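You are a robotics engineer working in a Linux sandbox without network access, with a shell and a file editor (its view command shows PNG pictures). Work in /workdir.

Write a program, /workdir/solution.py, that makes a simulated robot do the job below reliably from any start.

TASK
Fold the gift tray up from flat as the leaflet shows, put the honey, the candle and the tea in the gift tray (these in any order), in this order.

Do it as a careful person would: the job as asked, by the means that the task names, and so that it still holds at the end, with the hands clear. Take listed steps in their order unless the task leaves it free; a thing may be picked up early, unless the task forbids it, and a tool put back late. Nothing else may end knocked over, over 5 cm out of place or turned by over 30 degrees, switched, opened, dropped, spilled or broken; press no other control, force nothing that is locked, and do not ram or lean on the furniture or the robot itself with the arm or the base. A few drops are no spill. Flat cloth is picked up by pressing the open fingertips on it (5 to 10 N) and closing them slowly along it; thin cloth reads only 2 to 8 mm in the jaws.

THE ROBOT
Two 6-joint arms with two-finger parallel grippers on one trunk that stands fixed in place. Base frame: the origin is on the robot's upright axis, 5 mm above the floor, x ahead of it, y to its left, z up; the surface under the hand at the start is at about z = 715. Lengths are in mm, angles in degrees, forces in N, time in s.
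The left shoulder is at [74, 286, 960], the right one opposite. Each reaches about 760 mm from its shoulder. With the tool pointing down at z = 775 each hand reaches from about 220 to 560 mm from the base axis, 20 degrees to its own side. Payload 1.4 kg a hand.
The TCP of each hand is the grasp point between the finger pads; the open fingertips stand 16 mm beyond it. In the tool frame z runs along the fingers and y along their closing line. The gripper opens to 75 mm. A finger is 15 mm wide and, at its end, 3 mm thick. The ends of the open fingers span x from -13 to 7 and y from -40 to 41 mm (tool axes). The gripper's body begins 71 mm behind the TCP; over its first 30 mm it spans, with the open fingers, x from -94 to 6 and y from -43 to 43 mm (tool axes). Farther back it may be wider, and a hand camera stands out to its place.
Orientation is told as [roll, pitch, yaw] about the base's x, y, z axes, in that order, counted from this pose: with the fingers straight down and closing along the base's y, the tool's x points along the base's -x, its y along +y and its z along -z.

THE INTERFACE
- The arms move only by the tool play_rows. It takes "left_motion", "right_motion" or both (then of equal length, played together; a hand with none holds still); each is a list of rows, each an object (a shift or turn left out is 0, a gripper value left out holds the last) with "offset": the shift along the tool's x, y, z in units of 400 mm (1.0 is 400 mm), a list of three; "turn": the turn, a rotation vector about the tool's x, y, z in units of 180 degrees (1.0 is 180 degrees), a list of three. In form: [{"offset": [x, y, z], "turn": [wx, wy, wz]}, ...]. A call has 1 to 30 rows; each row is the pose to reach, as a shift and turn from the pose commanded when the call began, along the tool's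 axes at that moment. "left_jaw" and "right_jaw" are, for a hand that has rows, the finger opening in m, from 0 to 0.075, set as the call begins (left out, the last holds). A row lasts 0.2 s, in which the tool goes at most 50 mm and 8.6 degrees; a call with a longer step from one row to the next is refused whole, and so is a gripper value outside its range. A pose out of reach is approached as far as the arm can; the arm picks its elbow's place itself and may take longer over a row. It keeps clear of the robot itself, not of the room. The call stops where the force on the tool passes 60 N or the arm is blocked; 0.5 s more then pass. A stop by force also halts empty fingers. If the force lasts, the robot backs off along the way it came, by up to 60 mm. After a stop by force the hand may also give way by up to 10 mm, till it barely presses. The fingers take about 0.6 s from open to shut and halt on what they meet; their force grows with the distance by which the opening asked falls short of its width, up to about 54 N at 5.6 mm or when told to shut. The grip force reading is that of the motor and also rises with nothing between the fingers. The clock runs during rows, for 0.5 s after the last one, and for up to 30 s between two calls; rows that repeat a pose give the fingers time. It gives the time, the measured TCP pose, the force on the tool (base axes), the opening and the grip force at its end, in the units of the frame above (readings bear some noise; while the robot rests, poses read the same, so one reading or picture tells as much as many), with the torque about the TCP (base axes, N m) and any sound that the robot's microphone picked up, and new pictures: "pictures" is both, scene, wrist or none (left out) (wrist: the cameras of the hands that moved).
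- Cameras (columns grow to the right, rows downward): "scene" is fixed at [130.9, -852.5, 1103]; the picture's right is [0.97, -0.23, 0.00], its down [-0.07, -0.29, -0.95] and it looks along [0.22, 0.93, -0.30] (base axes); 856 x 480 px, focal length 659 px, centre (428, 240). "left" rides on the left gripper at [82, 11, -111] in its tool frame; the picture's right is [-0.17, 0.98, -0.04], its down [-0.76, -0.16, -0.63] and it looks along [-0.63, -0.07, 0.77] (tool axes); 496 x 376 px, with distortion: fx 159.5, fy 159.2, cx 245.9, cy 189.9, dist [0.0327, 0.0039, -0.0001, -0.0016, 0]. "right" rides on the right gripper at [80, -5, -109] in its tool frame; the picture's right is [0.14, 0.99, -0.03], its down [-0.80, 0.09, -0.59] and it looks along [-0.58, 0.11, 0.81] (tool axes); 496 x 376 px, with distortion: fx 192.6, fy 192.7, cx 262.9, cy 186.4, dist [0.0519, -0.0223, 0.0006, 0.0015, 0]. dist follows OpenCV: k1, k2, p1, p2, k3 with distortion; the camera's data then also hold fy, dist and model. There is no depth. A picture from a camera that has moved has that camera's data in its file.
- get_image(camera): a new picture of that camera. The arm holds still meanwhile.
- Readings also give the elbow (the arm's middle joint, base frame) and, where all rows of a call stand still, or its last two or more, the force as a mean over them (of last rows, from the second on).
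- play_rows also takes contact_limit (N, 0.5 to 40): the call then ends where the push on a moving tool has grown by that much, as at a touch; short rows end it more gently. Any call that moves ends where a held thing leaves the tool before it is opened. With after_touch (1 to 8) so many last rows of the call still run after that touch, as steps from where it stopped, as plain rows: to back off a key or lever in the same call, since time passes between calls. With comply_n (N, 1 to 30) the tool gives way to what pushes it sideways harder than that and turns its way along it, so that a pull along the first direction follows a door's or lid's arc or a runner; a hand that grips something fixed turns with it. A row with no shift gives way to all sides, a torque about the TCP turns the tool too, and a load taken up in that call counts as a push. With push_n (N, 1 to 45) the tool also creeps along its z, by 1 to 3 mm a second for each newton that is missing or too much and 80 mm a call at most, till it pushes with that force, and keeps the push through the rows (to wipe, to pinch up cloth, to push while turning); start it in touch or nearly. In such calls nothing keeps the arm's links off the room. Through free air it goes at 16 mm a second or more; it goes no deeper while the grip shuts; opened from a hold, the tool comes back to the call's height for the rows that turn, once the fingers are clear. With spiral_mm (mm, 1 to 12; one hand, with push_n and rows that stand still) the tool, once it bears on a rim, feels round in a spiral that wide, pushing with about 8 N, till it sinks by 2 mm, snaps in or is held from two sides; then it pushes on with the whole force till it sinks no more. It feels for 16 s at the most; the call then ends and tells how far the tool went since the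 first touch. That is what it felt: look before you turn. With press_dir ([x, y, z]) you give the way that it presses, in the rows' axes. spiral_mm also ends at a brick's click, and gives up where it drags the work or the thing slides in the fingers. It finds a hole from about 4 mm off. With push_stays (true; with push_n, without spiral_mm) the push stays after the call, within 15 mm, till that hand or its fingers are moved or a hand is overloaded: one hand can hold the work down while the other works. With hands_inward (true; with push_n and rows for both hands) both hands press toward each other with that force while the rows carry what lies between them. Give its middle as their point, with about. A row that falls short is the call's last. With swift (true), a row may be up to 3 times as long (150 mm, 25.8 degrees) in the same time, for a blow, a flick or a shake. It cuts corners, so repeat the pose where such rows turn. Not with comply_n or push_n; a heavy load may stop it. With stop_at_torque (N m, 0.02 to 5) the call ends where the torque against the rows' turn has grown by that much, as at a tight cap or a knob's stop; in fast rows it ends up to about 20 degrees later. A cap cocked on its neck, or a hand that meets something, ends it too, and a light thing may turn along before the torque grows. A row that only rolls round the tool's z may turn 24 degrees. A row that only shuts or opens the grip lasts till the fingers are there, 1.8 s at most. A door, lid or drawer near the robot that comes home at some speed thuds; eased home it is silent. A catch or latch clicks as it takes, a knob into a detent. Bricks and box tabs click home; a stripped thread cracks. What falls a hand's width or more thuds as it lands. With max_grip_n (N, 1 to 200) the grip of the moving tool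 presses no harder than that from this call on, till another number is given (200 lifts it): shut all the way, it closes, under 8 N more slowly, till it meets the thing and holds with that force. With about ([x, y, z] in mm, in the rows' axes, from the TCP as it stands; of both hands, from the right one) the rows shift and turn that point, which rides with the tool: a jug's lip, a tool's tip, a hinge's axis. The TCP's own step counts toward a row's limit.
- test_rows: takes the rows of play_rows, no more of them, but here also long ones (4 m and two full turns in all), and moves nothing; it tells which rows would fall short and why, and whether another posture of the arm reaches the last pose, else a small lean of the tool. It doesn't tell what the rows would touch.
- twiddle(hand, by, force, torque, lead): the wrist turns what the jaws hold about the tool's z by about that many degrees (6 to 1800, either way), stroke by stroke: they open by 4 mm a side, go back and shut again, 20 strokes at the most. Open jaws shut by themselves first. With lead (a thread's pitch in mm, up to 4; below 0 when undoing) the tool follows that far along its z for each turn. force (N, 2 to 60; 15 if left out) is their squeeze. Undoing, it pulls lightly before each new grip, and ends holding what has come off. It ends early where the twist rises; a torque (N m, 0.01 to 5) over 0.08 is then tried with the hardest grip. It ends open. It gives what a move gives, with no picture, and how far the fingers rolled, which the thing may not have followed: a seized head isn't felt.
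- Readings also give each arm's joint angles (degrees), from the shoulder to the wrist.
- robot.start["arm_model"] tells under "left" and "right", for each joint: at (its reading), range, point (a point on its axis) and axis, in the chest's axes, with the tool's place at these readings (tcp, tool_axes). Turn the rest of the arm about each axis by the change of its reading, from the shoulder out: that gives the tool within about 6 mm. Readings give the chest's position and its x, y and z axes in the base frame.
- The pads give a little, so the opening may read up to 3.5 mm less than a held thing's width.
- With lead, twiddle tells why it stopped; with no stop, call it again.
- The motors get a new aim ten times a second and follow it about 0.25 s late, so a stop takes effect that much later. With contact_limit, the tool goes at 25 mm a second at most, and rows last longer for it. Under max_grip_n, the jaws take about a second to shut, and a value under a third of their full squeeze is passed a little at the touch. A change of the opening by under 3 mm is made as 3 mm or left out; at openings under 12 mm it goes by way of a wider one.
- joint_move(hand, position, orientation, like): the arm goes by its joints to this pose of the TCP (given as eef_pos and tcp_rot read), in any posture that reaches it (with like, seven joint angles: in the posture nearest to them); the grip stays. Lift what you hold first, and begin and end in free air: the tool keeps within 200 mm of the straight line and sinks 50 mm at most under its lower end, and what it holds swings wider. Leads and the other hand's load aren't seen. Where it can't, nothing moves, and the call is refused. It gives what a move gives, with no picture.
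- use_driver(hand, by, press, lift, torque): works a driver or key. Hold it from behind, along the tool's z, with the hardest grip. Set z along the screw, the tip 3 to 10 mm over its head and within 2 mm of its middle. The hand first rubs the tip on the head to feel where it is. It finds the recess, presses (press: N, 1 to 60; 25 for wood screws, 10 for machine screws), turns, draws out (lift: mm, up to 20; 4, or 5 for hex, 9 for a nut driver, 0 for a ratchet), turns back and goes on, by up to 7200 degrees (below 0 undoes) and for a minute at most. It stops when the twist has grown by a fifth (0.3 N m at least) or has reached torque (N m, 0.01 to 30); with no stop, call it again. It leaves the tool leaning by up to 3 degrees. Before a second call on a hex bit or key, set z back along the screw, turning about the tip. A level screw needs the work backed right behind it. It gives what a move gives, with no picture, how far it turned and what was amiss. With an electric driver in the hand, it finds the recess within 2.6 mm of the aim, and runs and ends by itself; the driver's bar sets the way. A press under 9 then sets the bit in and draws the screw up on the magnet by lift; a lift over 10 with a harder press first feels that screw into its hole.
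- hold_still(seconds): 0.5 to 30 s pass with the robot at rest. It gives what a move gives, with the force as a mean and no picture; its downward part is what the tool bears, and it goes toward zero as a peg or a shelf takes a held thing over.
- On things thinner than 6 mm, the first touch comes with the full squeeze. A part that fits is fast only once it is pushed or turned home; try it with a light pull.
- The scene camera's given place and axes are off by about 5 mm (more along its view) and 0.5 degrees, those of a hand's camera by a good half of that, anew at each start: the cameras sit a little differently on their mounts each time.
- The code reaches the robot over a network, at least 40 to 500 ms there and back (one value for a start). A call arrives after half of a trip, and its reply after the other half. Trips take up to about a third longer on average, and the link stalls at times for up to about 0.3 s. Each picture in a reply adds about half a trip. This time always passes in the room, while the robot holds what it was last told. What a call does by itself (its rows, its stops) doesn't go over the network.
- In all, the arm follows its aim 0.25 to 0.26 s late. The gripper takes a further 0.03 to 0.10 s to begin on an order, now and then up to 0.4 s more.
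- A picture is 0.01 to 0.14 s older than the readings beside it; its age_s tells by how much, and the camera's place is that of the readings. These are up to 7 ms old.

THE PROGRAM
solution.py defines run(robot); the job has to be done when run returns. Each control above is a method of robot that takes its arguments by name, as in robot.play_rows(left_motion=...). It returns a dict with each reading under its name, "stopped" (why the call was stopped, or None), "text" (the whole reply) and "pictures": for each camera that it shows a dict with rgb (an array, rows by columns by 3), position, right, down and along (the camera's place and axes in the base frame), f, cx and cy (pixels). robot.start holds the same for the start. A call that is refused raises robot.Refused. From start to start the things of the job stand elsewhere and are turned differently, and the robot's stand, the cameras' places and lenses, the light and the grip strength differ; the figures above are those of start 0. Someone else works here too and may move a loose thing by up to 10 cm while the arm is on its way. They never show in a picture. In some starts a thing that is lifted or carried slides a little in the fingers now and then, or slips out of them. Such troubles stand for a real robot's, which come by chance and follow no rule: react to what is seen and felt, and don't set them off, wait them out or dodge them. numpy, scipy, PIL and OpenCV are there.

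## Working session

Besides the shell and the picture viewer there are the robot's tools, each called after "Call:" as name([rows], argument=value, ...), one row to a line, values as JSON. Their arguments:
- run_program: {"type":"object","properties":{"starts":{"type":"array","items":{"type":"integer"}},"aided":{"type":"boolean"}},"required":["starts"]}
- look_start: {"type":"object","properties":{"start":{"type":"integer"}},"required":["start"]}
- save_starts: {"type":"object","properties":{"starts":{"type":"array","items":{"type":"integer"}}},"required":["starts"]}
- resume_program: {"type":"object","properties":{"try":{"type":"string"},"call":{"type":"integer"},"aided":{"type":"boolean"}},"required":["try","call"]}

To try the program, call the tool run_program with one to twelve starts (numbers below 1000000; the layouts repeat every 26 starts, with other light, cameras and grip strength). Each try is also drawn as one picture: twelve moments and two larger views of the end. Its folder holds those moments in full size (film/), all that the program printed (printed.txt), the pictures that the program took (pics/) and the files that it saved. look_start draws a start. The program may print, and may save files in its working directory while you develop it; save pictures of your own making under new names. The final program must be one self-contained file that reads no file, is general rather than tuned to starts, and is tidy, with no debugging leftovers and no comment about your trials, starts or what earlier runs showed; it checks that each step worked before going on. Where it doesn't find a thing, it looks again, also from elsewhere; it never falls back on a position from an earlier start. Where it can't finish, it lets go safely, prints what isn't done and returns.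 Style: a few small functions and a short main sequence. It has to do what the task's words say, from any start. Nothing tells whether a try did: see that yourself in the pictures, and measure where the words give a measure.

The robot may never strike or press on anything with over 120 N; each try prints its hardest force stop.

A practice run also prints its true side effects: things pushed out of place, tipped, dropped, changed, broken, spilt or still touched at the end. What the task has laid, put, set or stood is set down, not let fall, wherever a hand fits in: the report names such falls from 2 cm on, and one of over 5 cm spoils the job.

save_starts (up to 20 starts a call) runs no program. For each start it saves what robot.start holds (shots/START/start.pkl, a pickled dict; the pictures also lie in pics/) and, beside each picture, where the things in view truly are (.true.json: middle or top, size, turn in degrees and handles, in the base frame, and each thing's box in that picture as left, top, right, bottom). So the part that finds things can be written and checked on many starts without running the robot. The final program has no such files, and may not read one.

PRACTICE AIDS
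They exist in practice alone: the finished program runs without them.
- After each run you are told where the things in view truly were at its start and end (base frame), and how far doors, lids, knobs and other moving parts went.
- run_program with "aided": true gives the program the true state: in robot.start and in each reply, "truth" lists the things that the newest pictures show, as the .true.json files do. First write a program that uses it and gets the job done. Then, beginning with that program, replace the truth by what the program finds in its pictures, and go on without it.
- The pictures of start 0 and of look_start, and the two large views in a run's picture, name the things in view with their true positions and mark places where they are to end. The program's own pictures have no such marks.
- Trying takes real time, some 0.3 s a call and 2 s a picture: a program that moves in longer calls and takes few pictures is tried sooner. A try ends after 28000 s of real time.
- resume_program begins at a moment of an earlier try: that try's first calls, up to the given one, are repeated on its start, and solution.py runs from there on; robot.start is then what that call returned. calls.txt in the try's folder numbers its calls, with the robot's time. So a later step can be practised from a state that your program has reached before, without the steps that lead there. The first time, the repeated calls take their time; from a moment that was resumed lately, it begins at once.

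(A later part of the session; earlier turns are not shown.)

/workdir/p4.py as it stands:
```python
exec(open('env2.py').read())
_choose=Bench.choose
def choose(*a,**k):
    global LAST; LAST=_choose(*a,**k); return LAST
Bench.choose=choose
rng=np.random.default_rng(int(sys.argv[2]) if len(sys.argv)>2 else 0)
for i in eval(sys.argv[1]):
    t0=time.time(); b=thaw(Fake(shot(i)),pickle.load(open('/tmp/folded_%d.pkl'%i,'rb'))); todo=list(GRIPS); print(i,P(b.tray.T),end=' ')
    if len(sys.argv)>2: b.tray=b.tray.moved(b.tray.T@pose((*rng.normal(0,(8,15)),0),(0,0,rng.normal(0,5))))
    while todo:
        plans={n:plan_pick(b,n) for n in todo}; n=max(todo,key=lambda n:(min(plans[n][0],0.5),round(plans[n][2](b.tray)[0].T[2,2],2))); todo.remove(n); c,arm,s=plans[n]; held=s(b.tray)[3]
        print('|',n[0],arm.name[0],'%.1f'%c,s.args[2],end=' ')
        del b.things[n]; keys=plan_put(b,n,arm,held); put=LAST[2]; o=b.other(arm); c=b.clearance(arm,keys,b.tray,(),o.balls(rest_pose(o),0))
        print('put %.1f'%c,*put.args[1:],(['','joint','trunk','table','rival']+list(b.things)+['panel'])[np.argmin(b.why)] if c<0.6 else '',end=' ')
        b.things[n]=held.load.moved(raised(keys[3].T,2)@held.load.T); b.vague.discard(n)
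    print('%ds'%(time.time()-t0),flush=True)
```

```bash
cd /workdir && cat src/1_geometry.py src/2_arm.py src/3_model.py
```

```text
"""Fold the gift tray up from flat, then stand the honey, the candle and the tea in it.

Lengths are in mm, angles in degrees and forces in N. A pose is a 4 x 4 matrix in the base frame.
"""
from contextlib import suppress
from functools import partial
from itertools import cycle, islice, product

import cv2
import numpy as np
from numpy.linalg import inv, norm
from scipy.optimize import least_squares
from scipy.spatial.distance import cdist
from scipy.spatial.transform import Rotation


class Setback(Exception):
    """A step did not go as planned: look again and try it anew."""


class GivenUp(Exception):
    """A step has failed too often."""


# ---------------------------------------------------------------- geometry

UP = np.array([0.0, 0.0, 1.0])
FINGERS_DOWN = np.diag([-1.0, 1.0, -1.0])


def sin(angle):
    return np.sin(np.radians(angle))


def cos(angle):
    return np.cos(np.radians(angle))


def bearing(v):
    return np.degrees(np.arctan2(v[1], v[0]))


def pose(shift=(0, 0, 0), turn=(0, 0, 0)):
    """The pose with this origin and this rotation vector."""
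    T = np.eye(4)
    T[:3, :3], T[:3, 3] = cv2.Rodrigues(np.radians(np.array(turn, float)))[0], shift
    return T


def twist(x):
    return pose(x[:3], x[3:6])


def rotvec(T):
    return np.degrees(Rotation.from_matrix(T[:3, :3]).as_rotvec())


def apply(T, points):
    return np.asarray(points, float) @ T[:3, :3].T + T[:3, 3]


def raised(T, height):
    return pose((0, 0, height)) @ T


def distance(A, B):
    return norm(A[:3, 3] - B[:3, 3])


def blend(A, B, s):
    step = inv(A) @ B
    return A @ pose(s * step[:3, 3], s * rotvec(step))


def steps(A, B, mm, degrees):
    return max(1, int(np.ceil(max(distance(A, B) / mm, norm(rotvec(inv(A) @ B)) / degrees))))


def hand(tip, heading, lean=(0, 0)):
    """Fingers down at tip, their sloping side towards heading, the wrist leaning by (x, y) degrees."""
    T = pose(tip, (-lean[1], lean[0], 0)) @ pose(turn=(0, 0, heading))
    T[:3, :3] = T[:3, :3] @ FINGERS_DOWN
    return T


# ---------------------------------------------------------------- the arms

JOINTS = [0, 1, 3, 4, 5, 6]
STIFFNESS = np.radians([80e3, 80e3, 80e3, 10e3, 10e3, 10e3])  # of the motors, N mm a degree
FLEX = np.array([0.12, 0.11, 0.09, 0.1, 0.37, 0.45]) / 1000  # beyond the motors, degrees a N mm
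MOST_GIVE = 170
TIP = pose((1, 0, 16))
# Balls that fill a finger (x, z, radius) and the palm, wrist and camera (x, y, z, radius), from the fingertips.
FINGER = np.array([(4, -2, 2), (3, -14, 2.5), (3, -28, 3.3), (0, -42, 6), (-3, -56, 9), (-6, -70, 12), (-5, -2, 2),
                   (-15, -14, 2.5), (-26, -28, 3.3), (-36, -42, 5), (-50, -56, 6), (-70, -68, 7), (-88, -74, 7)])
PALM = np.array([(x, y, -92, 12) for x in (-85, -58, -32, -5) for y in (-31, 0, 31)]
                + [(-45, 0, z, 31) for z in (-130, -158, -186)] + [(50, 0, -118, 10), (95, 0, -132, 22)])


def forward(side, q):
    """The TCP's pose, the joints' axes and a point on each of them."""
    links = [((60, 300 * side, 960), (0, 0, -side)), ((20.1, 0, 0), (0, 1, 0)), ((0, 0, 264), (0, 1, 0)),
             ((-60, 0, 245), (0, 1, 0)), ((0, 0, 74.4), (-side, 0, 0)), ((0, 0, 0), (0, 0, -side))]
    T, axes, points = np.eye(4), [], []
    for (offset, axis), angle in zip(links, q - np.array([0, 0, 0, 0, 90, 0])):
        T = T @ pose(offset, np.multiply(axis, angle))
        axes.append(T[:3, :3] @ axis)
        points.append(T[:3, 3])
    return T @ pose((44, 0, 166)), np.array(axes), np.array(points)


def inverse(side, T):
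    """The joint angles for a pose of the TCP; out of reach, the elbow comes out straight."""
    wrist = apply(T, (-44, 0, -166)) - (60, 300 * side, 960)
    R = pose(turn=(0, 0, -bearing(wrist))) @ T
    pitch = bearing((R[2, 2], R[0, 2])) % 360
    r, z = norm(wrist[:2]) - 20.1 - 74.4 * sin(pitch), wrist[2] - 74.4 * cos(pitch)
    upper, fore = 264, np.hypot(60, 245)
    bend = np.degrees(np.arccos(np.clip((r * r + z * z - upper ** 2 - fore ** 2) / (2 * upper * fore), -1, 1)))
    shoulder = bearing((z, r)) - bearing((upper + fore * cos(bend), fore * sin(bend)))
    elbow = bend + bearing((245, 60))
    return np.array([-side * bearing(wrist), shoulder, elbow, pitch - shoulder - elbow,
                     90 + side * bearing((norm(R[1, :2]), R[1, 2])), -side * bearing((R[1, 1], R[1, 0]))])


def fingers(width):
    x, z, r = FINGER.T
    return np.vstack([np.c_[x, side * (width / 2 + r), z, r] for side in (1, -1)])


class Key:
    """A pose on a stroke, with the opening there and the push (force, moment) that the fingertips exert.

    jaw is the opening asked for, if less than width. With rest=0 the move flows on into the next key.
    load is the item in the jaws, placed from the fingertips. A spare key is left out once the stroke has clicked.
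    """

    def __init__(self, T, width=0, push=(0, 0, 0), jaw=None, grip=200, rest=1, speed=60, exact=False, load=None,
                 spare=False):
        self.T, self.width, self.push, self.load = T, width, np.r_[push, 0.0, 0.0, 0.0][:6], load
        self.jaw, self.grip = width if jaw is None else jaw, grip
        self.rest, self.speed, self.exact, self.spare = rest, speed, exact, spare


class Arm:
    """One soft arm: takes true fingertip poses and allows for its joints' errors, sag and friction."""

    def __init__(self, robot, name, pair):
        self.robot, self.name, self.pair = robot, name, pair
        self.side = 1 if name == "left" else -1
        self.foot = pose((60, 300 * self.side, 920))
        self.limits = np.array(robot.start["arm_model"][name]["range"])[JOINTS]
        self.limits[2, 0] = 25
        self.error = np.zeros(18)  # of the joints' zeros, the foot's pose and the camera's pose
        self.clicks, self.adrift = 0, True
        self.note(robot.start)
        self.take_up()
        self.mount = inv(self.reading @ TIP) @ camera_pose(robot.start["pictures"][name])

    def note(self, reply):
        turn = Rotation.from_euler("xyz", reply[self.name + "_tcp_rot"], degrees=True).as_rotvec()
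        self.reading = pose(reply[self.name + "_eef_pos"], np.degrees(turn)) @ hand((0, 0, 0), 0)
        self.q = inverse(self.side, self.reading)
        self.width, self.squeeze = reply[self.name + "_gripper_width"], reply[self.name + "_gripper_force"]
        self.reply = reply

    def take_up(self):
        """Take the pose that is read for the one commanded."""
        self.sent, self.goal, self.motor = self.reading, self.q, self.q
        self.sense, self.trim, self.push = np.zeros(6), np.zeros(6), np.zeros(6)

    def anchor(self):
        """Command the pose that is read, so that later rows start from a known pose."""
        reply = self.robot.joint_move(hand=self.name, position=self.reply[self.name + "_eef_pos"],
                                      orientation=self.reply[self.name + "_tcp_rot"],
                                      like=self.reply[self.name + "_joint angles"])
        self.take_up()
        self.note(reply)
        self.adrift = False

    def let_go(self, height):
        """Stop pushing, open unless shut and rise straight to this height, from wherever a stop has left the hand."""
        width = max(self.width + 16, 64) * (self.width > 1)
        for rise in (0, 1):
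            self.anchor()
            with suppress(Setback):
                T = self.target()
                self.follow([Key(raised(T, rise * max(0, height - T[2, 3])), width)])
        self.anchor()

    def torque(self, q, push, point=TIP):
        """The joints' torques for a push, cut down where the arm would give so far that it counts as blocked."""
        T, axes, points = forward(self.side, q)
        levers = np.cross(axes, (T @ point)[:3, 3] - points)
        torque = levers @ push[:3] + axes @ push[3:]
        return torque * MOST_GIVE / max(MOST_GIVE, norm(np.radians(torque / STIFFNESS) @ levers))

    def sag(self, q):
        return FLEX * self.torque(q, np.array([0, 0, -15, 0, 0, 0]), pose((-35, 0, -130)))

    def stance(self, error):
        return self.foot @ twist(error[6:12]) @ inv(self.foot)

    def tip(self, q, error=None):
        """Where the fingertips truly are when the joints read q."""
        error = self.error if error is None else error
        return self.stance(error) @ forward(self.side, q + error[:6] + self.sag(q))[0] @ TIP

    def eye(self, q, error):
        return self.tip(q, error) @ self.mount @ twist(error[12:])

    def posture(self, T):
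        """The true joint angles with the fingertips at T."""
        return inverse(self.side, inv(self.stance(self.error)) @ T @ inv(TIP))

    def joints(self, T):
        q = self.posture(T) - self.error[:6]
        return q - self.sag(q)

    def strained(self, key):
        """Where the fingertips would go if nothing bore the key's push."""
        q = self.joints(key.T)
        return self.tip(q + self.torque(q, key.push) * (FLEX + 1 / STIFFNESS))

    def margin(self, T):
        q = self.posture(T) - self.error[:6]
        return min((q - self.limits[:, 0]).min(), (self.limits[:, 1] - q).min())

    def target(self):
        return self.tip(self.goal)

    def here(self):
        return self.tip(self.q - FLEX * self.torque(self.q, self.push))

    def bears_on(self, T):
        return self.push.any() and steps(self.target(), T, 15, 8) == 1

    def balls(self, T, width, load=None):
        """Balls that fill the fingers, palm, wrist, camera, wrist motor and forearm, in that order, and the load."""
        _, axes, points = forward(self.side, self.posture(T))
        body = np.vstack([fingers(width), PALM])
        body[:, :3] = apply(T, body[:, :3])
        motor = [(*(points[4] + self.side * axes[4] * s), r) for s, r in ((40, 31), (72, 36))]
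        forearm = [(*p, 38) for p in np.linspace(points[3], points[2], 6)]
        return np.vstack([body, motor, forearm] + [(*p, 0) for p in (apply(T, load.corners()) if load else [])])

    def command(self, q, push):
        """The TCP pose to ask for, so that the joints come to rest at q under this push."""
        torque = self.torque(q, push)
        motor = q + FLEX * torque
        self.sense = np.clip(self.sense + (motor - self.motor) / 0.1, -1, 1)
        self.goal, self.push, self.motor = q, push, motor
        points = forward(self.side, q)[2]
        friction = np.array([0.4, norm((points[4] - points[1])[:2]) / 300, 0.8, 0.7, 0.62, 0.62])
        aim = motor + self.sense * friction + self.trim + torque / STIFFNESS
        aim += np.array([0, -0.5, 1, -0.5, 0, 0]) * max(0, self.limits[2, 0] + 1 - aim[2])  # short of reach, not aside
        return forward(self.side, np.clip(aim, *(self.limits + (1, -1)).T))[0]

    def play(self, track, key=None):
        """Go through a list of (joint angles, push), one row or more for each, with the jaws set as for key."""
        poses = [self.sent]
        for q, push in track:
            A, B = poses[-1], self.command(q, push)
            n = steps(A, B, 48, 8.3)
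            poses += [blend(A, B, (i + 1) / n) for i in range(n)]
        for i in range(1, len(poses), 30):
            shifts = inv(self.sent) @ np.array(poses[i:i + 30])
            call = {self.name + "_motion": [{"offset": (T[:3, 3] / 400).tolist(), "turn": (rotvec(T) / 180).tolist()}
                                            for T in shifts]}
            if key:
                call.update({self.name + "_jaw": float(np.clip(key.jaw, 0, 75)) / 1000, "max_grip_n": key.grip})
            self.note(self.robot.play_rows(**call))
            self.sent = poses[i:i + 30][-1]
            self.clicks += self.reply["text"].count("click")
            if self.reply["stopped"] or "out of reach" in self.reply["text"]:
                return self.halted(track, key)

    def halted(self, track, key):
        """A stop has halted both arms on this track; go on only if it was card that slid off a pad."""
        for arm in self.pair:
            arm.note(self.reply)
            arm.take_up()
            arm.adrift = True
        if "held thing" not in self.reply["text"] or not key or key.load:
            raise Setback(self.reply["stopped"] or "the %s arm fell short of a pose" % self.name)
        self.play(track[1 + np.argmin([norm(q - self.q) for q, _ in track]):], key)

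    def follow(self, keys):
        """Move through the keys in straight lines."""
        track, T, push, clicks = [], self.target(), self.push, self.clicks
        for key in keys:
            if key.spare and self.clicks > clicks and self.squeeze < 8:
                continue
            presses = key.push[2] < -20 <= push[2] or key.jaw < key.width and not key.load
            if presses and (self.here() - self.target())[2, 3] > 14:
                self.adrift = True
                raise Setback("the %s hand is held up above the place where it is to press" % self.name)
            n = steps(T, key.T, key.speed / 5, min(key.speed / 12, 7))
            for i in range(1, n + key.rest + 1):
                share = min(1, i / min(3, n + key.rest))
                track.append((self.joints(blend(T, key.T, min(1, i / n))), push + share * (key.push - push)))
            T, push = key.T, key.push
            if key.rest:
                self.play(track, key)
                track = []
            if key.exact:
                self.settle()

    def close_on(self, key):
        """Close step by step till the fingers hold, and give that setting: in one go they would crush a carton."""
        for jaw in np.arange(self.width - 4, 20, -3.2):
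            self.play([(self.goal, self.push)] * 2, Key(key.T, jaw, grip=key.grip))
            if self.squeeze > 0.65 * key.grip or self.width > jaw + 4:
                return jaw
        raise Setback("there is nothing between the fingers")

    def settle(self):
        """Work off what friction has left between the goal and the reading."""
        for _ in range(3):
            if distance(self.here(), self.target()) > 1.2:
                miss = self.motor - self.q
                short = miss * self.sense > 0
                self.trim = np.clip(self.trim + np.where(short, miss, 0), -1, 1)
                self.sense = np.where(~short & (np.abs(miss) > 0.1), 0.8 * np.sign(miss), self.sense)
                self.play([(self.goal, self.push)] * 2)


# ---------------------------------------------------------------- the things

def crease(angle, reach, z=0):
    """A hinge's frame: y along the crease, the panel lying towards -x."""
    return pose(turn=(0, 0, angle)) @ pose((-reach, 0, z))


class Panel:
    """A piece of the blank: the panel it hangs on, its hinge, its outline and which of its edges are cut."""

    def __init__(self, parent, hinge, outline, cuts):
        self.parent, self.hinge = parent, hinge
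        self.corners = np.array([(x, y, z) for x, y in outline for z in (-1.5, 1.5)])
        self.cuts = []
        for i in cuts:
            face = self.corners[2 * i:2 * i + 4]
            normal = np.cross(face[2] - face[0], UP)
            self.cuts.append((face, normal * np.sign(normal @ (face[0] - self.corners.mean(0)))))


def blank():
    """The panels round the base; the tray's x points to the back wall and its y to the left end."""
    def strip(length, near, far):
        return [(0, near), (-length, far), (-length, -far), (0, -near)]

    ear = np.array([(0, 51.8), (-38, 48.8), (-63.4, 35.5), (-63.4, 5), (0, 2)])
    panels = {wall: Panel(None, crease(angle, 66.5, 1.5), strip(53.5, 100, 100), [1])
              for wall, angle in zip(WALLS, (0, 180))}
    for end, s in ENDS.items():
        panels[end + " front ear"] = Panel("front wall", crease(-90 * s, 100), ear * (1, -s), [0, 1, 2])
        panels[end + " back ear"] = Panel("back wall", crease(90 * s, 100), ear * (1, s), [0, 1, 2])
        panels[end + " outer"] = Panel(None, crease(-90 * s, 103.3, 1.5), strip(53, 67.5, 67.5), [0, 2])
        panels[end + " top"] = Panel(end + " outer", crease(0, 53), strip(6.9, 64, 64), [])
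        panels[end + " inner"] = Panel(end + " top", crease(0, 6.9), strip(52.2, 64, 61.5), [0, 1, 2])
    return panels


WALLS = ("front wall", "back wall")
ENDS = {"left": 1, "right": -1}
PANELS = blank()
BASE = np.array(list(product((-66.5, 66.5), (-103.3, 103.3), (3,))))
SLOT = np.array(list(product((21, 49), (95, 99.5), (3,))))
HALF_HEART = np.array([(x, y, 3) for x, y in [(13.5, 0), (18.1, 5.4), (20.3, 10), (20.4, 16), (16.5, 23.7),
                                              (11.6, 26.9), (5.9, 27.9), (-2, 25.3), (-10.4, 18.4), (-28.3, 0)]])


def family(name):
    """A panel and all that hang on it."""
    return [name] + [m for n, panel in PANELS.items() if panel.parent == name for m in family(n)]


class Solid:
    """A box about the origin of T; radius rounds it out sideways, so that a thin one is a cylinder."""

    def __init__(self, T, half, radius=0):
        self.T, self.half, self.radius = T, np.array(half, float), radius

    def moved(self, T):
        return Solid(T, self.half, self.radius)

    def round(self):
        """Whether it is the same from all sides."""
        return bool(self.radius) and self.T[2, 2] > 0.5

    def footing(self):
        """The level frame under its middle; its y axis is level however it lies."""
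        return pose((*self.T[:2, 3], self.corners()[:, 2].min()), (0, 0, bearing(self.T[:3, 1]) - 90))

    def postures(self, footing):
        """The ways it may lie there, upright first."""
        turned = [self.moved(pose(turn=turn)) for turn in ((0, 0, 0), (0, 90, 0))]
        turned += [] if self.radius else [Solid(np.eye(4), self.half[[0, 2, 1]])]
        return [solid.moved(footing @ inv(solid.footing()) @ solid.T) for solid in turned]

    def gap(self, balls):
        def outside(d):
            return norm(np.maximum(d, 0), axis=1) + np.minimum(d.max(1), 0)

        d = np.abs((balls[:, :3] - self.T[:3, 3]) @ self.T[:3, :3]) - self.half
        return (outside(np.c_[outside(d[:, :2]) - self.radius, d[:, 2]]) - balls[:, 3]).min()

    def corners(self):
        """The corners, and points between them all round the sides."""
        angles = np.arange(9, 360, 18)
        ring = np.c_[cos(angles), sin(angles), 0 * angles]
        ring *= self.radius + self.half / np.abs(ring).max(1, keepdims=True)
        return apply(self.T, np.vstack(np.linspace(ring + UP * self.half, ring - UP * self.half, 4)))


def box_round(T, points):
    return Solid(T @ pose((points.min(0) + points.max(0)) / 2), np.ptp(points, axis=0) / 2)


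TRUNK = Solid(pose((-19, 0, 825)), (181, 434, 31))  # the cross beam that carries the arms


class Tray:
    """The pose of the base and the angle of each crease. facing tells which way round the printed heart lies."""

    def __init__(self, T, angles=None, facing=1):
        self.T, self.angles, self.facing = T, angles or dict.fromkeys(PANELS, 0.0), facing

    def moved(self, T):
        return Tray(T, dict(self.angles), self.facing)

    def bent(self, angles):
        return Tray(self.T, {**self.angles, **angles}, self.facing)

    def standing(self):
        return [wall for wall in WALLS if self.angles[wall] > 52]

    def curl(self, name):
        """How far a panel is bent; an end flap counts with all its three creases."""
        return sum(self.angles[n] for n in PANELS if n == name or n in family(name) and "ear" not in n)

    def hinge(self, name):
        return self.frame(PANELS[name].parent) @ PANELS[name].hinge

    def frame(self, name):
        return self.T if name is None else self.hinge(name) @ pose(turn=(0, self.angles[name], 0))

    def rim(self, names=PANELS):
        """Points along the edges of the named panels."""
        edges = {n: np.linspace(PANELS[n].corners[:-2:2], PANELS[n].corners[2::2], 9) for n in names}
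        return np.vstack([apply(self.frame(n), np.vstack(points)) for n, points in edges.items()])

    def solids(self, skip=(), above=8):
        frames = [(self.frame(name), panel.corners) for name, panel in PANELS.items() if name not in skip]
        return [box_round(T, P) for T, P in frames if apply(T, P)[:, 2].max() > self.T[2, 3] + above]

    def shapes(self, eye):
        """(convex patch, how red it is) as seen from eye, from the lowest to the highest."""
        shapes = [(BASE, 1)] + [(HALF_HEART * (self.facing, s, 1), 0) for s in (1, -1)]
        shapes += [(SLOT * (a, b, 1), 0.3) for a, b in product((1, -1), repeat=2)]
        shapes = [(apply(self.T, P), value) for P, value in shapes]
        frames = [(self.frame(name), panel) for name, panel in PANELS.items()]
        for T, panel in sorted(frames, key=lambda f: apply(f[0], f[1].corners)[:, 2].max()):
            shapes.append((apply(T, panel.corners), 1))
            seen_from = (eye - T[:3, 3]) @ T[:3, :3]
            shapes += [(apply(T, face), 0) for face, normal in panel.cuts if normal @ (seen_from - face[0]) > 0]
        return shapes
```

```bash
cd /workdir && cat src/debug.py src/state.py env2.py; cat lq.sh
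```

```text
LOG = open('log.txt', 'w'); OUT = print
def print(*a, **k): OUT(*a, **k, file=LOG, flush=True)
class Spy:
    def __init__(s, robot):
        s.robot = robot; s.start = robot.start; s.Refused = robot.Refused; s.n = 0; s.truth = {}; s.note(robot.start)
    def note(s, r):
        s.truth.update({t['name'].replace('gift tray ', ''): t for t in r.get('truth') or []}); s.last = r; s.time = r.get('time', getattr(s, 'time', 0))
        for line in r.get('text', '').split('\n'):
            if not line.startswith(('time', 'left_', 'right_', 'chest', 'taken', 'left joints', 'right joints', 'stops so far')): print('#%d TEXT' % s.n, line)
    def __getattr__(s, name):
        def call(**kw):
            s.n += 1; r = getattr(s.robot, name)(**kw); s.note(r); return r
        return call
def wrap(name, after=None, before=None, owner=None):
    f = getattr(owner, name) if owner else globals()[name]
    def g(*a, **k):
        x = before(*a, **k) if before else None; r = None
        try:
            r = f(*a, **k); return r
        finally:
            if after: after(r, x, *a, **k)
    setattr(owner, name, g) if owner else globals().__setitem__(name, g)
RECORD = []
def on_view(r, x, b, camera, near=None, load=None):
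    p = b.robot.last['pictures'][camera]; cv2.imwrite('v%04d.png' % b.robot.n, np.ascontiguousarray(p['rgb'][..., ::-1]))
    RECORD.append(dict(n=b.robot.n, camera=camera, picture={k: v for k, v in p.items() if k != 'rgb'}, state=freeze(b), truth=dict(b.robot.truth), load=load and vars(load), by=[f.name for f in traceback.extract_stack()[-6:] if f.name not in ('g', 'on_view')]))
def on_track(r, x, b, arm, worked=None, load=None):
    T = b.robot.truth; RECORD[-1]['worked'] = worked
    if not T: return print('#%d track' % b.robot.n, P(b.tray.T), ' '.join('%s=%d' % (short(n), a) for n, a in b.tray.angles.items() if a))
    print('#%d track' % b.robot.n, tray_report(b.tray, T)); t = true_tray(T); t.T = GAUGE @ t.T
    if HELP and (distance(t.T, b.tray.T) > 10 or max(abs(t.angles[n] - b.tray.angles[n]) for n in PANELS if 'top' not in n and 'inner' not in n) > 12): print('#%d BAD' % b.robot.n); b.tray = t
def on_survey(r, x, b):
    T = b.robot.truth
    for a in b.arms: print('error', a.error)
    if T:
        print('#%d survey' % b.robot.n, tray_report(b.tray, T), b.tray.facing * true_tray(T).facing)
        GAUGE[:3, 3] = (b.tray.T - true_tray(T).T)[:3, 3]
        for n in GRIPS:
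            if n in b.things: print('  ', item_report(b.things[n], T, n))
def on_refit(r, x, b, view, name):
    RECORD[-1]['item'] = name; print('#%d refit' % b.robot.n, name in b.things, item_report({**b.things, **b.astray}[name], b.robot.truth, name))
def on_round(r, x, b):
    for n in x: print('#%d found' % b.robot.n, n in b.things and item_report(b.things[n], b.robot.truth, n), n in b.things and b.things[n].T[2, 2])
def on_perform(b, plan, worked=None):
    print('#%d t%d PLAN' % (b.robot.n, b.robot.time), ' + '.join('%.1f %s %s %s' % (c, a.name[0], s.func.__name__, [x for x in s.args if np.size(x) < 4]) for c, a, s in plan))
DATA = []
def on_play(r, x, arm, track, key=None):
    DATA.append(dict(n=arm.robot.n, side=arm.side, q=arm.q, cmd=inverse(arm.side, arm.sent), goal=arm.goal, motor=arm.motor, push=arm.push, sense=arm.sense, F=arm.reply.get(arm.name + '_mean force', arm.reply[arm.name + '_force']), M=arm.reply[arm.name + '_torque'], J=arm.reply[arm.name + '_joint angles'], w=arm.width, tray=BENCH[0].tray.T))
    W = inv(BENCH[0].tray.T); p, g = (W @ arm.here())[:3, 3], (W @ arm.target())[:3, 3]; T = arm.robot.truth
    print('   .%d' % arm.robot.n, arm.name[0], p.round().astype(int), 'err', (p - g).round().astype(int), 'F', (W[:3, :3] @ arm.reply[arm.name + '_force']).round().astype(int), 'w', arm.width, 'g', arm.reply[arm.name + '_gripper_force'],
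          P(true_tray(T).T) + (' z%d tilt%d ' % (dz, T['gift tray']['tilt']) if abs(dz := (GAUGE @ true_tray(T).T - BENCH[0].tray.T)[2, 3]) > 4 or T['gift tray']['tilt'] > 1 else ' ') + ' '.join('%s=%d' % (short(n), a) for n, a in true_tray(T).angles.items() if abs(a) > 1) + ''.join(' %s=%s' % (n[0].upper(), ','.join('%d' % round(v) for v in [*apply(W @ GAUGE, T[n]['centre']) - (0, 0, T[n]['size'][2] / 2), T[n]['tilt']])) for n in GRIPS if n in T and min(BENCH[0].tabs.values()) > 1) if 'gift tray' in T else '')
STEPS = []
def on_step(b, *a):
    STEPS.append((a[-1], round(b.tray.angles.get(a[-1], 0) / 8)))
    if HELP and a[-1] != 'pack' and STEPS.count(STEPS[-1]) > 3 + 2 * ('outer' in a[-1]): raise RuntimeError('stuck')
    pickle.dump((freeze(b), b.robot.n, b.robot.truth), open('s%d.pkl' % b.robot.n, 'wb')); print('#%d t%d STEP' % (b.robot.n, b.robot.time), a[-1])
wrap('view', on_view, owner=Bench); wrap('track', on_track); wrap('survey', on_survey); wrap('refit', on_refit); wrap('perform', before=on_perform); wrap('play', on_play, owner=Arm)
wrap('work', before=on_step); wrap('pack_next', before=lambda b: on_step(b, 'pack')); wrap('round_up', on_round, lambda b: list(b.astray))
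wrap('calibrate', lambda r, x, b, s: print('cal %d rms %.2f' % (len(s), r)))
BENCH = []; wrap('__init__', lambda r, x, b, robot: BENCH.append(b), owner=Bench)
main = run
def run(robot):
    spy = Spy(robot); t0 = time.process_time()
    try:
        if RESUME:
            d, spy.n, truth = pickle.load(open('/workdir/runs/%s.pkl' % RESUME, 'rb')); spy.truth = {**truth, **spy.truth}
            def init(b, robot):
                vars(b).update(vars(thaw(robot, d))); BENCH.append(b)
                for a in b.arms: a.note(robot.start)
            Bench.__init__ = init
        experiment(Bench(spy)) if 'experiment' in globals() else main(spy)
    except Exception:
        print(traceback.format_exc())
    pickle.dump(RECORD, open('record.pkl', 'wb')); pickle.dump(DATA, open('data.pkl', 'wb')); print('END calls', spy.n, 'time', spy.time, 'cpu %d' % (time.process_time() - t0))
    OUT(''.join([l[:150].rstrip() + '\n' for l in open('log.txt') if l.startswith(('Trying', 'Done', 'Not done', 'END')) or 'BAD' in l or 'Error' in l][-8:]))

import pickle, traceback, time, copy
np.set_printoptions(precision=1, suppress=True, linewidth=220)
GAUGE = np.eye(4)
def freeze(b):
    b.gauge = GAUGE
    return copy.deepcopy(dict(arms=[{k: v for k, v in vars(a).items() if k not in ('robot', 'reply', 'pair')} for a in b.arms], tray=vars(b.tray), things={n: vars(t) for n, t in b.things.items()}, astray={n: vars(t) for n, t in b.astray.items()},
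                rest={k: v for k, v in vars(b).items() if k not in ('robot', 'arms', 'tray', 'things', 'astray', 'unseen', 'failed')}))
def build(c, d):
    o = c.__new__(c); vars(o).update(copy.deepcopy(d)); return o
def thaw(robot, d):
    b = build(Bench, d['rest']); b.robot = robot; b.unseen = None; b.failed = []; vars(b).setdefault('vague', set()); b.arms = [build(Arm, a) for a in d['arms']]; b.tray = build(Tray, d['tray']); b.things = {n: build(Solid, t) for n, t in d['things'].items()}
    b.astray = {n: build(Solid, t) for n, t in d.get('astray', {}).items()}; vars(b).setdefault('tabs', {'left outer': 2 * (b.tray.angles['left outer'] > 80), 'right outer': 2 * (b.tray.angles['right outer'] > 80)})
    b.tray = b.tray.bent({n: 90 for n in PANELS if b.tabs.get(n.split()[0] + ' outer', 0) > 1})
    for a in b.arms: a.robot = robot; a.pair = b.arms
    GAUGE[:] = getattr(b, 'gauge', np.eye(4))
    return b
def true_tray(T):
    t = T['gift tray']; flip = t['yaw'] > 0
    sw = {'left': 'right', 'right': 'left', 'front': 'back', 'back': 'front'} if flip else {}
    sw.update(outer='outer wall', top='wall top', inner='inner wall')
    return Tray(pose(np.array(t['centre']) - [0, 0, 1.5], (0, 0, (t['yaw'] + 180) % 180 - 90)), {n: T.get(' '.join(sw.get(w, w) for w in n.split()), {'now': 0})['now'] for n in PANELS}, 1 - 2 * flip)
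def true_item(T, n):
    t = T[n]; h = np.array(t['size']) / 2; F = pose(t['centre'], (0, 0, t['yaw']))
    return Solid(F, h) if n == 'tea' else Solid(F, (0, 0, h[2]), h[0])
def short(n): return ''.join(w[0] for w in n.split()).upper()
def P(T): return '(%d,%d,%d)' % (T[0, 3], T[1, 3], round(bearing(T[:3, 0])))
def tray_report(tray, T):
    t = true_tray(T); D = inv(GAUGE @ t.T) @ tray.T
    return '%s d%s %.1f tilt%d ' % (P(t.T), D[:3, 3], bearing(D[:3, 0]), T['gift tray']['tilt']) + ' '.join('%s=%d%+d' % (short(n), a, round(tray.angles[n] - a)) for n, a in t.angles.items() if abs(a) > 1 or abs(tray.angles[n]) > 1)
def item_report(s, T, n):
    if n not in T: return '%s %s %s r%d' % (n, P(s.T), s.half * 2, s.radius)
    t = true_item(T, n)
    return '%s %s d%s size%s r%.1f yaw%d tilt%d' % (n, P(t.T), (s.T - GAUGE @ t.T)[:3, 3], 2 * (s.half - t.half), s.radius - t.radius, (bearing(s.T[:3, 0]) - bearing(t.T[:3, 0]) + 90) % 180 - 90 if n == 'tea' else 0, T[n]['tilt'])
import glob, json, pickle, sys, time, os
for f in sorted(glob.glob('/workdir/src/[1-8]_*.py')): exec(compile(open(f).read().replace('return min(scores + [(panel.gap(B) + 3) / 8 for panel in tray.solids(skip)])','self.why = scores + [min([9] + [(panel.gap(B) + 3) / 8 for panel in tray.solids(skip)])]; return min(self.why)'), f, 'exec'))
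np.set_printoptions(precision=1, suppress=True, linewidth=220)
from montage import montage
def rot(a,d): return np.eye(3)['xyz'.index(a)]*d
exec(open('tr.py').read())
def shot(i): return pickle.load(open(f'shots/{i}/start.pkl','rb'))
class Fake:
    def __init__(s, start): s.start = start
def overlay(view, picture, shapes):
    im = cv2.undistort(np.ascontiguousarray(picture['rgb'][..., ::-1]), view.K, np.float64(picture.get('dist', [0]*5)))
    for S, c in shapes:
        m = S if isinstance(S, np.ndarray) else view.draw(S)
        cv2.drawContours(im, cv2.findContours(np.uint8(m > .5), cv2.RETR_LIST, 1)[0], -1, c, 1)
    return im
def colours(v): return np.uint8(np.clip(np.dstack([v.bright, v.green + v.yellow + .3*v.bright, v.red + v.yellow + .3*v.bright]), 0, 1) * 255 * (1 - .6 * v.hidden[..., None]) + 30 * v.hidden[..., None])
exec(open('/workdir/src/state.py').read())
class Replay:
    def __init__(s, picture): s.picture = picture; s.Refused = Setback
    def get_image(s, camera): return {'pictures': {camera: s.picture}}
def rundir(run): return sorted(glob.glob('/workdir/runs/%s*' % run.replace('.','_start')))[0]
def records(run):
    d = rundir(run); R = pickle.load(open(d + '/record.pkl', 'rb'))
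    for r in R: r['dir'] = d
    return {r['n']: r for r in R}
def revive(r):
    p = dict(r['picture'], rgb=cv2.imread(r['dir'] + '/v%04d.png' % r['n'])[..., ::-1].copy())
    b = thaw(Replay(p), r['state']); return b, b.arms[r['camera'] == 'right'], p
def drawn(b, v, p, extra=()):
    return overlay(v, p, [(v.hidden, (255, 0, 0)), (b.tray.shapes(v.T[:3, 3]), (0, 255, 0))] + [([(t.corners(), 1)], (0, 255, 255)) for t in b.things.values()] + list(extra))
sh lg.sh $1 $2 ${3:-9999} | sed -E 's/ \([-0-9,]+\)//; s/ err / /; s/ [LR][FB]E=[0-9]+//g; s/\.[0-9] / /g; s/\.[0-9]$//; s/; the commanded.*//; s/ [lr] \[/ [/' | cut -c1-110
```

```bash
cd /workdir && grep -n "STEP pack" runs/122_start43/log.txt; awk '/STEP pack/{c++} c>=1' runs/122_start43/log.txt | grep -v TEXT | sed -E 's/ [A-Z]{2,3}=[-0-9+]+//g' | cut -c1-170 | awk 'NR>25 && NR<100'
```

```text
569:#544 t1015 STEP pack
606:#580 t1070 STEP pack
641:#613 t1126 STEP pack
676:#646 t1174 STEP pack
#569 track (384,125,-2) d[2.3 2.6 1.9] 0.9 tilt0
   .570 r [-25  54  96] err [ -4  -5 -11] F [-3 -7 -2] w 40.6 g 16.7 (384,125,-2) H=-170,322,-2,0 C=-24,54,60,2 T=113,-239,-2,0
   .571 r [-26  54  40] err [-5 -5 -9] F [ 0 -1  0] w 40.6 g 16.7 (384,125,-2) H=-170,322,-2,0 C=-25,54,3,2 T=113,-239,-2,0
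   .572 r [-22  54  41] err [-1 -5 -7] F [ 0  1 -2] w 40.6 g 16.7 (384,125,-2) H=-170,322,-2,0 C=-23,55,4,2 T=113,-239,-2,0
   .573 r [-23  57  42] err [-2 -2 -7] F [ 3  5 -2] w 40.6 g 17.2 (384,125,-2) H=-170,322,-2,0 C=-22,56,4,2 T=113,-239,-2,0
   .574 r [-24  55  40] err [-3 -4 -8] F [ 3  6 -2] w 40.6 g 17.0 (384,125,-2) H=-170,322,-2,0 C=-23,54,3,2 T=113,-239,-2,0
   .575 r [-20  66  39] err [1 7 8] F [1 1 6] w 40.2 g 16.3 (384,125,-2) H=-170,322,-2,0 C=-19,65,2,2 T=113,-239,-2,0
   .576 r [-23  60  28] err [-2  1 -2] F [ 1  1 -1] w 60.5 g 0.0 (384,125,-2) H=-170,322,-2,0 C=-18,65,2,0 T=113,-239,-2,0
   .577 r [-22  63 117] err [-1  4  4] F [ 0  1 -1] w 60.5 g 0.1 (384,125,-2) H=-170,322,-2,0 C=-18,65,2,0 T=113,-239,-2,0
   .578 r [-17 -51 126] err [-1 -1 -4] F [4 5 0] w 0.0 g 43.0 (384,125,-2) H=-170,322,-2,0 C=-18,65,2,0 T=113,-239,-2,0
#579 track (384,125,-2) d[ 3.1 -0.5  1.9] 0.5 tilt0
#580 refit True candle (370,193,-85) d[ 1.9 -1.6 -0.1] size[ 0.  0. -3.] r2.1 yaw0 tilt0
#580 t1070 STEP pack
   .581 r [ -88 -473  202] err [-2  1  0] F [3 0 0] w 0.0 g 43.4 (384,125,-2) H=-173,324,-2,0 C=-19,68,2,0 T=114,-235,-2,0
   .582 l [-174  317  108] err [-2 -1 -1] F [ 0 -1  2] w 74.9 g 0.1 (384,125,-2) H=-173,324,-2,0 C=-19,68,2,0 T=114,-235,-2,0
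#583 refit True honey (223,453,21) d[-6.2 -0.2  1.9] size[0.  0.  3.8] r-1.5 yaw0 tilt0
   .584 l [-176  320  108] err [-2 -2 -1] F [ 1 -1  0] w 74.9 g 0.1 (384,125,-2) H=-173,324,-2,0 C=-19,68,2,0 T=114,-235,-2,0
   .585 l [-177  321   70] err [-2 -1  0] F [-1 -1  1] w 74.9 g 0.1 (384,125,-2) H=-173,324,-2,0 C=-19,68,2,0 T=114,-235,-2,0
#586 refit True honey (223,453,21) d[-5.2 -0.2  1.9] size[0.  0.  3.8] r-1.5 yaw0 tilt0
   .587 l [-172  322   70] err [1 0 0] F [-2  0  1] w 74.9 g 0.1 (384,125,-2) H=-173,324,-2,0 C=-19,68,2,0 T=114,-235,-2,0
   .588 l [-187  325   25] err [-3 -2 -1] F [0 0 1] w 74.9 g 0.0 (384,125,-2) H=-173,324,-2,0 C=-19,68,2,0 T=114,-235,-2,0
   .589 l [-183  328   26] err [1 1 0] F [-1 -1  1] w 74.9 g 0.1 (384,125,-2) H=-173,324,-2,0 C=-19,68,2,0 T=114,-235,-2,0
   .590 l [-187  324   25] err [-4 -3 -1] F [ 1  0 -1] w 74.9 g 0.0 (384,125,-2) H=-173,324,-2,0 C=-19,68,2,0 T=114,-235,-2,0
   .591 l [-184  328   26] err [0 1 0] F [ 0 -1 -1] w 74.9 g 0.1 (384,125,-2) H=-173,324,-2,0 C=-19,68,2,0 T=114,-235,-2,0
   .592 l [-183  328   26] err [1 2 0] F [ 0 -1 -1] w 70.3 g 0.0 (384,125,-2) H=-173,324,-2,0 C=-19,68,2,0 T=114,-235,-2,0
   .593 l [-183  328   26] err [1 2 0] F [0 0 0] w 67.5 g 0.1 (384,125,-2) H=-173,324,-2,0 C=-19,68,2,0 T=114,-235,-2,0
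   .594 l [-183  328   26] err [1 2 0] F [-1  0  0] w 64.4 g 0.1 (384,125,-2) H=-173,324,-2,0 C=-19,68,2,0 T=114,-235,-2,0
   .595 l [-183  328   26] err [1 2 0] F [ 0  0 -1] w 61.6 g 0.0 (384,125,-2) H=-173,324,-2,0 C=-19,68,2,0 T=114,-235,-2,0
   .596 l [-183  328   26] err [1 2 0] F [-1  0 -1] w 58.4 g 0.1 (384,125,-2) H=-173,324,-2,0 C=-19,68,2,0 T=114,-235,-2,0
   .597 l [-183  329   26] err [1 2 0] F [-1 -1 -1] w 54.6 g 0.0 (384,125,-2) H=-173,324,-2,0 C=-19,68,2,0 T=114,-235,-2,0
   .598 l [-183  329   26] err [1 2 0] F [ 0  0 -1] w 51.4 g 0.1 (384,125,-2) H=-172,326,-2,0 C=-19,68,2,0 T=114,-235,-2,0
   .599 l [-183  329   26] err [1 2 0] F [0 0 0] w 50.0 g 18.0 (384,125,-2) H=-172,326,-2,0 C=-19,68,2,0 T=114,-235,-2,0
   .600 l [-174  322  108] err [-1  0 -2] F [ 0  1 -3] w 50.0 g 17.8 (384,125,-2) H=-164,320,80,0 C=-19,68,2,0 T=114,-235,-2,0
   .601 l [ 25  -1 100] err [-2 -6 -6] F [-2  2  0] w 50.0 g 17.2 (384,125,-2) H=17,-9,73,1 C=-19,68,2,0 T=114,-235,-2,0
#602 track (384,125,-2) d[2.  0.9 1. ] 0.6 tilt0
   .603 l [23  2 99] err [-4 -3 -7] F [ 3 -3 -2] w 50.0 g 17.2 (384,125,-2) H=14,-7,71,1 C=-18,67,2,0 T=115,-237,-1,0
   .604 l [20  4 42] err [-7 -2 -5] F [ 0 -1  0] w 50.0 g 17.5 (384,125,-2) H=12,-5,14,1 C=-18,67,2,0 T=115,-237,-1,0
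   .605 l [25  6 45] err [-2  0 -2] F [-1  0 -2] w 50.0 g 17.3 (384,125,-2) H=17,-3,17,1 C=-18,67,2,0 T=115,-237,-1,0
   .606 l [27  7 45] err [-1  1 -2] F [-1 -1 -2] w 50.0 g 18.0 (384,125,-2) H=18,-1,17,1 C=-18,67,2,0 T=115,-237,-1,0
   .607 l [29  5 46] err [ 2  0 -1] F [ 1 -1 -2] w 50.0 g 17.2 (384,125,-2) H=21,-3,18,0 C=-18,67,2,0 T=115,-237,-1,0
   .608 l [23  9 30] err [-4  3  1] F [-1 -1  3] w 50.0 g 17.9 (384,125,-2) H=15,2,3,1 C=-18,67,2,0 T=115,-237,-1,0
   .609 l [27  9 29] err [0 4 0] F [ 0 -1  1] w 64.0 g 0.0 (384,125,-2) H=15,2,2,0 C=-18,67,2,0 T=115,-237,-1,0
   .610 l [ 30   8 116] err [3 2 4] F [ 1  0 -2] w 64.0 g 0.1 (384,125,-2) H=17,1,2,0 C=-18,67,2,0 T=115,-237,-1,0
   .611 l [ -1  32 130] err [-1  2  0] F [ 1 -1 -3] w 0.0 g 42.3 (384,125,-2) H=17,1,2,0 C=-18,67,2,0 T=115,-237,-1,0
#612 track (384,125,-2) d[1.8 0.3 2.4] 1.2 tilt0
#613 refit True honey (403,126,-77) d[10.1 -5.9  2.9] size[0.  0.  3.8] r-1.5 yaw0 tilt0
#613 refit True candle (370,193,-85) d[-0.3  0.5 -0.1] size[ 0.  0. -3.] r2.1 yaw0 tilt0
#613 t1126 STEP pack
   .614 l [-101  215  201] err [-2  0 -1] F [3 0 2] w 0.0 g 42.5 (384,125,-2) H=17,1,1,0 C=-17,68,1,0 T=113,-238,-2,0
   .615 r [ 116 -246  122] err [-1  1 -2] F [-5 -2  0] w 74.5 g 0.1 (384,125,-2) H=17,1,1,0 C=-17,68,1,0 T=113,-238,-2,0
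#616 refit True tea (495,-114,68) d[2.3 0.6 0.1] size[-3.7 -2.9  0.1] r0.0 yaw0 tilt0
   .617 r [ 111 -247  122] err [ 0  0 -2] F [6 2 0] w 74.5 g 0.0 (384,125,-2) H=17,1,1,0 C=-17,68,1,0 T=113,-238,-2,0
   .618 r [ 108 -247   80] err [-3  0 -4] F [ 0 -1  1] w 74.5 g 0.1 (384,125,-2) H=17,1,1,0 C=-17,68,1,0 T=113,-238,-2,0
#619 refit True tea (495,-114,68) d[ 2.7 -1.   0.1] size[-3.7 -2.9  0.1] r0.0 yaw0 tilt0
   .620 r [ 110 -249   80] err [-2 -1 -4] F [-1 -1  1] w 74.5 g 0.1 (384,125,-2) H=17,1,1,0 C=-17,68,1,0 T=113,-238,-2,0
   .621 r [ 114 -239   38] err [-1 -1 -2] F [-1 -1  1] w 74.5 g 0.1 (384,125,-2) H=17,1,1,0 C=-17,68,1,0 T=113,-238,-2,0
   .622 r [ 116 -238   40] err [ 1  0 -1] F [ 1  1 -1] w 74.5 g 0.1 (384,125,-2) H=17,1,1,0 C=-17,68,1,0 T=113,-238,-2,0
   .623 r [ 117 -237   40] err [ 1  1 -1] F [ 2  1 -1] w 70.3 g 0.2 (384,125,-2) H=17,1,1,0 C=-17,68,1,0 T=113,-238,-2,0
   .624 r [ 118 -237   40] err [ 2  1 -1] F [ 3  0 -1] w 66.5 g 0.1 (384,125,-2) H=17,1,1,0 C=-17,68,1,0 T=113,-238,-2,0
   .625 r [ 117 -236   40] err [ 2  2 -1] F [ 2  0 -2] w 62.3 g 0.1 (384,125,-2) H=17,1,1,0 C=-17,68,1,0 T=113,-238,-2,0
   .626 r [ 117 -236   40] err [ 2  2 -1] F [ 2  1 -2] w 61.2 g 0.0 (384,125,-2) H=17,1,1,0 C=-17,68,1,0 T=113,-238,-2,0
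   .627 r [ 117 -236   40] err [ 2  2 -1] F [ 1  0 -2] w 58.4 g 0.0 (384,125,-2) H=17,1,1,0 C=-17,68,1,0 T=113,-238,-2,0
   .628 r [ 117 -236   40] err [ 2  2 -1] F [ 2  1 -1] w 54.2 g 0.0 (384,125,-2) H=17,1,1,0 C=-17,68,1,0 T=113,-238,-2,0
   .629 r [ 117 -236   40] err [ 2  2 -1] F [ 1  1 -2] w 50.4 g 0.2 (384,125,-2) H=17,1,1,0 C=-17,68,1,0 T=113,-238,-2,0
   .630 r [ 117 -236   40] err [ 2  2 -1] F [ 2  0 -2] w 47.2 g 0.0 (384,125,-2) H=17,1,1,0 C=-17,68,1,0 T=113,-238,-2,0
   .631 r [ 117 -236   40] err [ 2  2 -1] F [ 2  0 -1] w 43.4 g 0.0 (384,125,-2) H=17,1,1,0 C=-17,68,1,0 T=114,-238,-2,0
   .632 r [ 117 -236   40] err [1 2 0] F [ 2 -1  0] w 42.0 g 3.9 (384,125,-2) H=17,1,1,0 C=-17,68,1,0 T=114,-238,-2,0
   .633 r [ 110 -249  122] err [-1  0 -2] F [-1  0 -2] w 42.0 g 3.2 (384,125,-2) H=17,1,1,0 C=-17,68,1,0 T=105,-247,80,1
   .634 r [-25 -55 118] err [-1  0 -3] F [-3 -5 -1] w 42.0 g 3.4 (384,125,-2) H=17,1,1,0 C=-17,68,1,0 T=-27,-56,75,1
#635 track (384,125,-2) d[1.2 1.3 1.7] 0.6 tilt0
   .636 r [-24 -55 118] err [ 0  1 -2] F [-2 -5  0] w 42.0 g 3.9 (384,125,-2) H=18,0,1,0 C=-17,66,2,0 T=-26,-55,74,1
   .637 r [-20 -53  63] err [3 3 1] F [1 0 2] w 42.0 g 3.2 (375,122,-5) H=11,-3,1,0 C=-21,64,2,0 T=-29,-57,23,44
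   .638 r [-19 -54  63] err [4 2 1] F [0 2 2] w 42.0 g 2.6 (375,122,-5) H=11,-3,1,0 C=-21,64,2,0 T=-29,-57,23,44
   .639 r [-21 -52  63] err [3 3 1] F [1 0 3] w 42.0 g 3.0 (375,122,-5) H=11,-3,1,0 C=-21,64,2,0 T=-29,-57,23,44
```

```bash
cd /workdir && ls /tmp/folded_* | wc -l; timeout 500 python3 p4.py "range(0,26)"
```

```text
26
0 (381,25,0) | h l 1.0 0 put 1.0 [-24  56] -60  | c r 1.0 0 put 1.0 [-24 -56] 0  | t r 1.0 0 put 1.0 [24  0] -15  1s
1 (376,6,0) | c r 0.8 15 put 1.0 [-24  56] -60  | h l 1.0 0 put 1.0 [-24 -56] 45  | t r 0.9 0 put 0.9 [24  0] 0  4s
2 (388,-14,-2) | h l 1.0 0 put 1.0 [-24  56] -45  | c r 1.0 0 put 1.0 [-24 -56] 45  | t r 0.9 0 put 0.9 [24  0] -45  5s
3 (387,2,-1) | h l 1.0 0 put 1.0 [-24  56] -60  | c r 1.0 0 put 1.0 [-24 -56] -75  | t r 1.0 0 put 1.0 [24  0] -45  1s
4 (386,66,-1) | h l 1.0 0 put 1.0 [-24  56] -60  | c r 1.0 0 put 1.0 [-24 -56] -60  | t r 0.7 0 put 0.7 [24  0] -45  3s
5 (394,41,-3) | t r 1.0 -30 put 1.0 [24  0] -30  | c r 1.0 -15 put 1.0 [-24  56] 135  | h l 0.8 0 put 0.8 [-24 -56] -90  14s
6 (401,70,-1) | h l 1.0 0 put 1.0 [-24  56] -45  | c r 1.0 0 put 1.0 [-24 -56] 45  | t r 1.0 -15 put 1.0 [24  0] 0  5s
7 (412,89,6) | c r 1.0 -30 put 1.0 [-24  56] 45  | h l 1.0 0 put 1.0 [-24 -56] 45  | t r 1.0 -30 put 1.0 [24  0] 45  8s
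8 (364,68,3) | h l 1.0 30 put 1.0 [-14  56] -90  | c r 1.0 0 put 1.0 [-24 -56] -60  | t r 0.7 0 put 0.7 [24  0] -45  7s
9 (383,17,-3) | h l 1.0 0 put 1.0 [-24  56] -60  | c r 1.0 0 put 1.0 [-24 -56] -60  | t r 1.0 0 put 1.0 [24  0] -15  1s
10 (377,29,-1) | h l 1.0 0 put 1.0 [-24  56] -45  | c r 1.0 0 put 1.0 [-24 -56] -60  | t r 1.0 0 put 1.0 [24  0] 0  1s
11 (381,21,-1) | c r 1.0 15 put 1.0 [-24  56] -60  | h l 1.0 0 put 1.0 [24  0] 0  | t r 1.0 0 put 1.0 [-24 -56] -60  2s
12 (381,18,-1) | h l 1.0 0 put 1.0 [-24  56] -45  | c r 1.0 0 put 1.0 [-24 -56] 30  | t r 1.0 0 put 1.0 [24  0] 0  2s
13 (378,-60,-3) | h l 1.0 0 put 1.0 [-24  56] -45  | c r 1.0 0 put 1.0 [-24 -56] -75  | t r 1.0 0 put 1.0 [24  0] -45  1s
14 (387,-31,1) | h l 1.0 0 put 1.0 [-24  56] -60  | c r 1.0 0 put 1.0 [-24 -56] -75  | t r 1.0 0 put 1.0 [24  0] 45  2s
15 (379,34,0) | h l 1.0 0 put 1.0 [-24  56] -45  | c r 1.0 0 put 1.0 [-24 -56] 30  | t r 1.0 0 put 1.0 [24  0] 0  1s
16 (382,-23,-1) | h l 1.0 0 put 1.0 [-24  56] -60  | c r 1.0 0 put 1.0 [-24 -56] -60  | t r 1.0 0 put 1.0 [24  0] 0  2s
17 (392,108,0) | c r 0.8 -30 put 1.0 [-24  56] 45  | h l 1.0 0 put 1.0 [-24 -56] 45  | t r 1.0 -30 put 1.0 [24  0] 60  6s
18 (395,-126,-3) | h l 1.0 0 put 1.0 [-14  56] -135  | c r 1.0 0 put 1.0 [-24 -56] -90  | t r 0.9 0 put 0.9 [24  0] 120  6s
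19 (385,29,-1) | h l 0.8 30 put 0.9 [-24 -56] 75  | c r 1.0 0 put 1.0 [-24  56] -60  | t r 1.0 0 put 1.0 [24  0] -45  4s
20 (389,-23,3) | h l 1.0 -30 put 1.0 [24  0] -45  | c r 1.0 -15 put 1.0 [-24  56] -60  | t r 1.0 0 put 1.0 [-24 -56] -75  2s
21 (381,-6,3) | t r 1.0 -30 put 1.0 [-24  56] -45  | h l 1.0 0 put 1.0 [24  0] -15  | c r 1.0 0 put 1.0 [-24 -56] 45  2s
22 (384,-4,-2) | c r 1.0 -30 put 1.0 [-24  56] 135  | h l 1.0 0 put 1.0 [-24 -56] 45  | t r 1.0 0 put 1.0 [24  0] -45  2s
23 (388,-21,-2) | h l 1.0 -15 put 1.0 [24  0] -15  | c r 1.0 0 put 1.0 [-24  56] -60  | t r 1.0 0 put 1.0 [-24 -56] -75  1s
24 (429,-48,-1) | c r 1.0 -50 put 1.0 [-24 -56] 105  | h l 1.0 0 put 1.0 [-24  56] -60  | t r 1.0 0 put 1.0 [24  0] -45  2s
25 (386,-42,-1) | c r 1.0 -15 put 1.0 [-24  56] -60  | h l 1.0 0 put 1.0 [-24 -56] 45  | t r 0.9 0 put 0.9 [24  0] 0  2s
```

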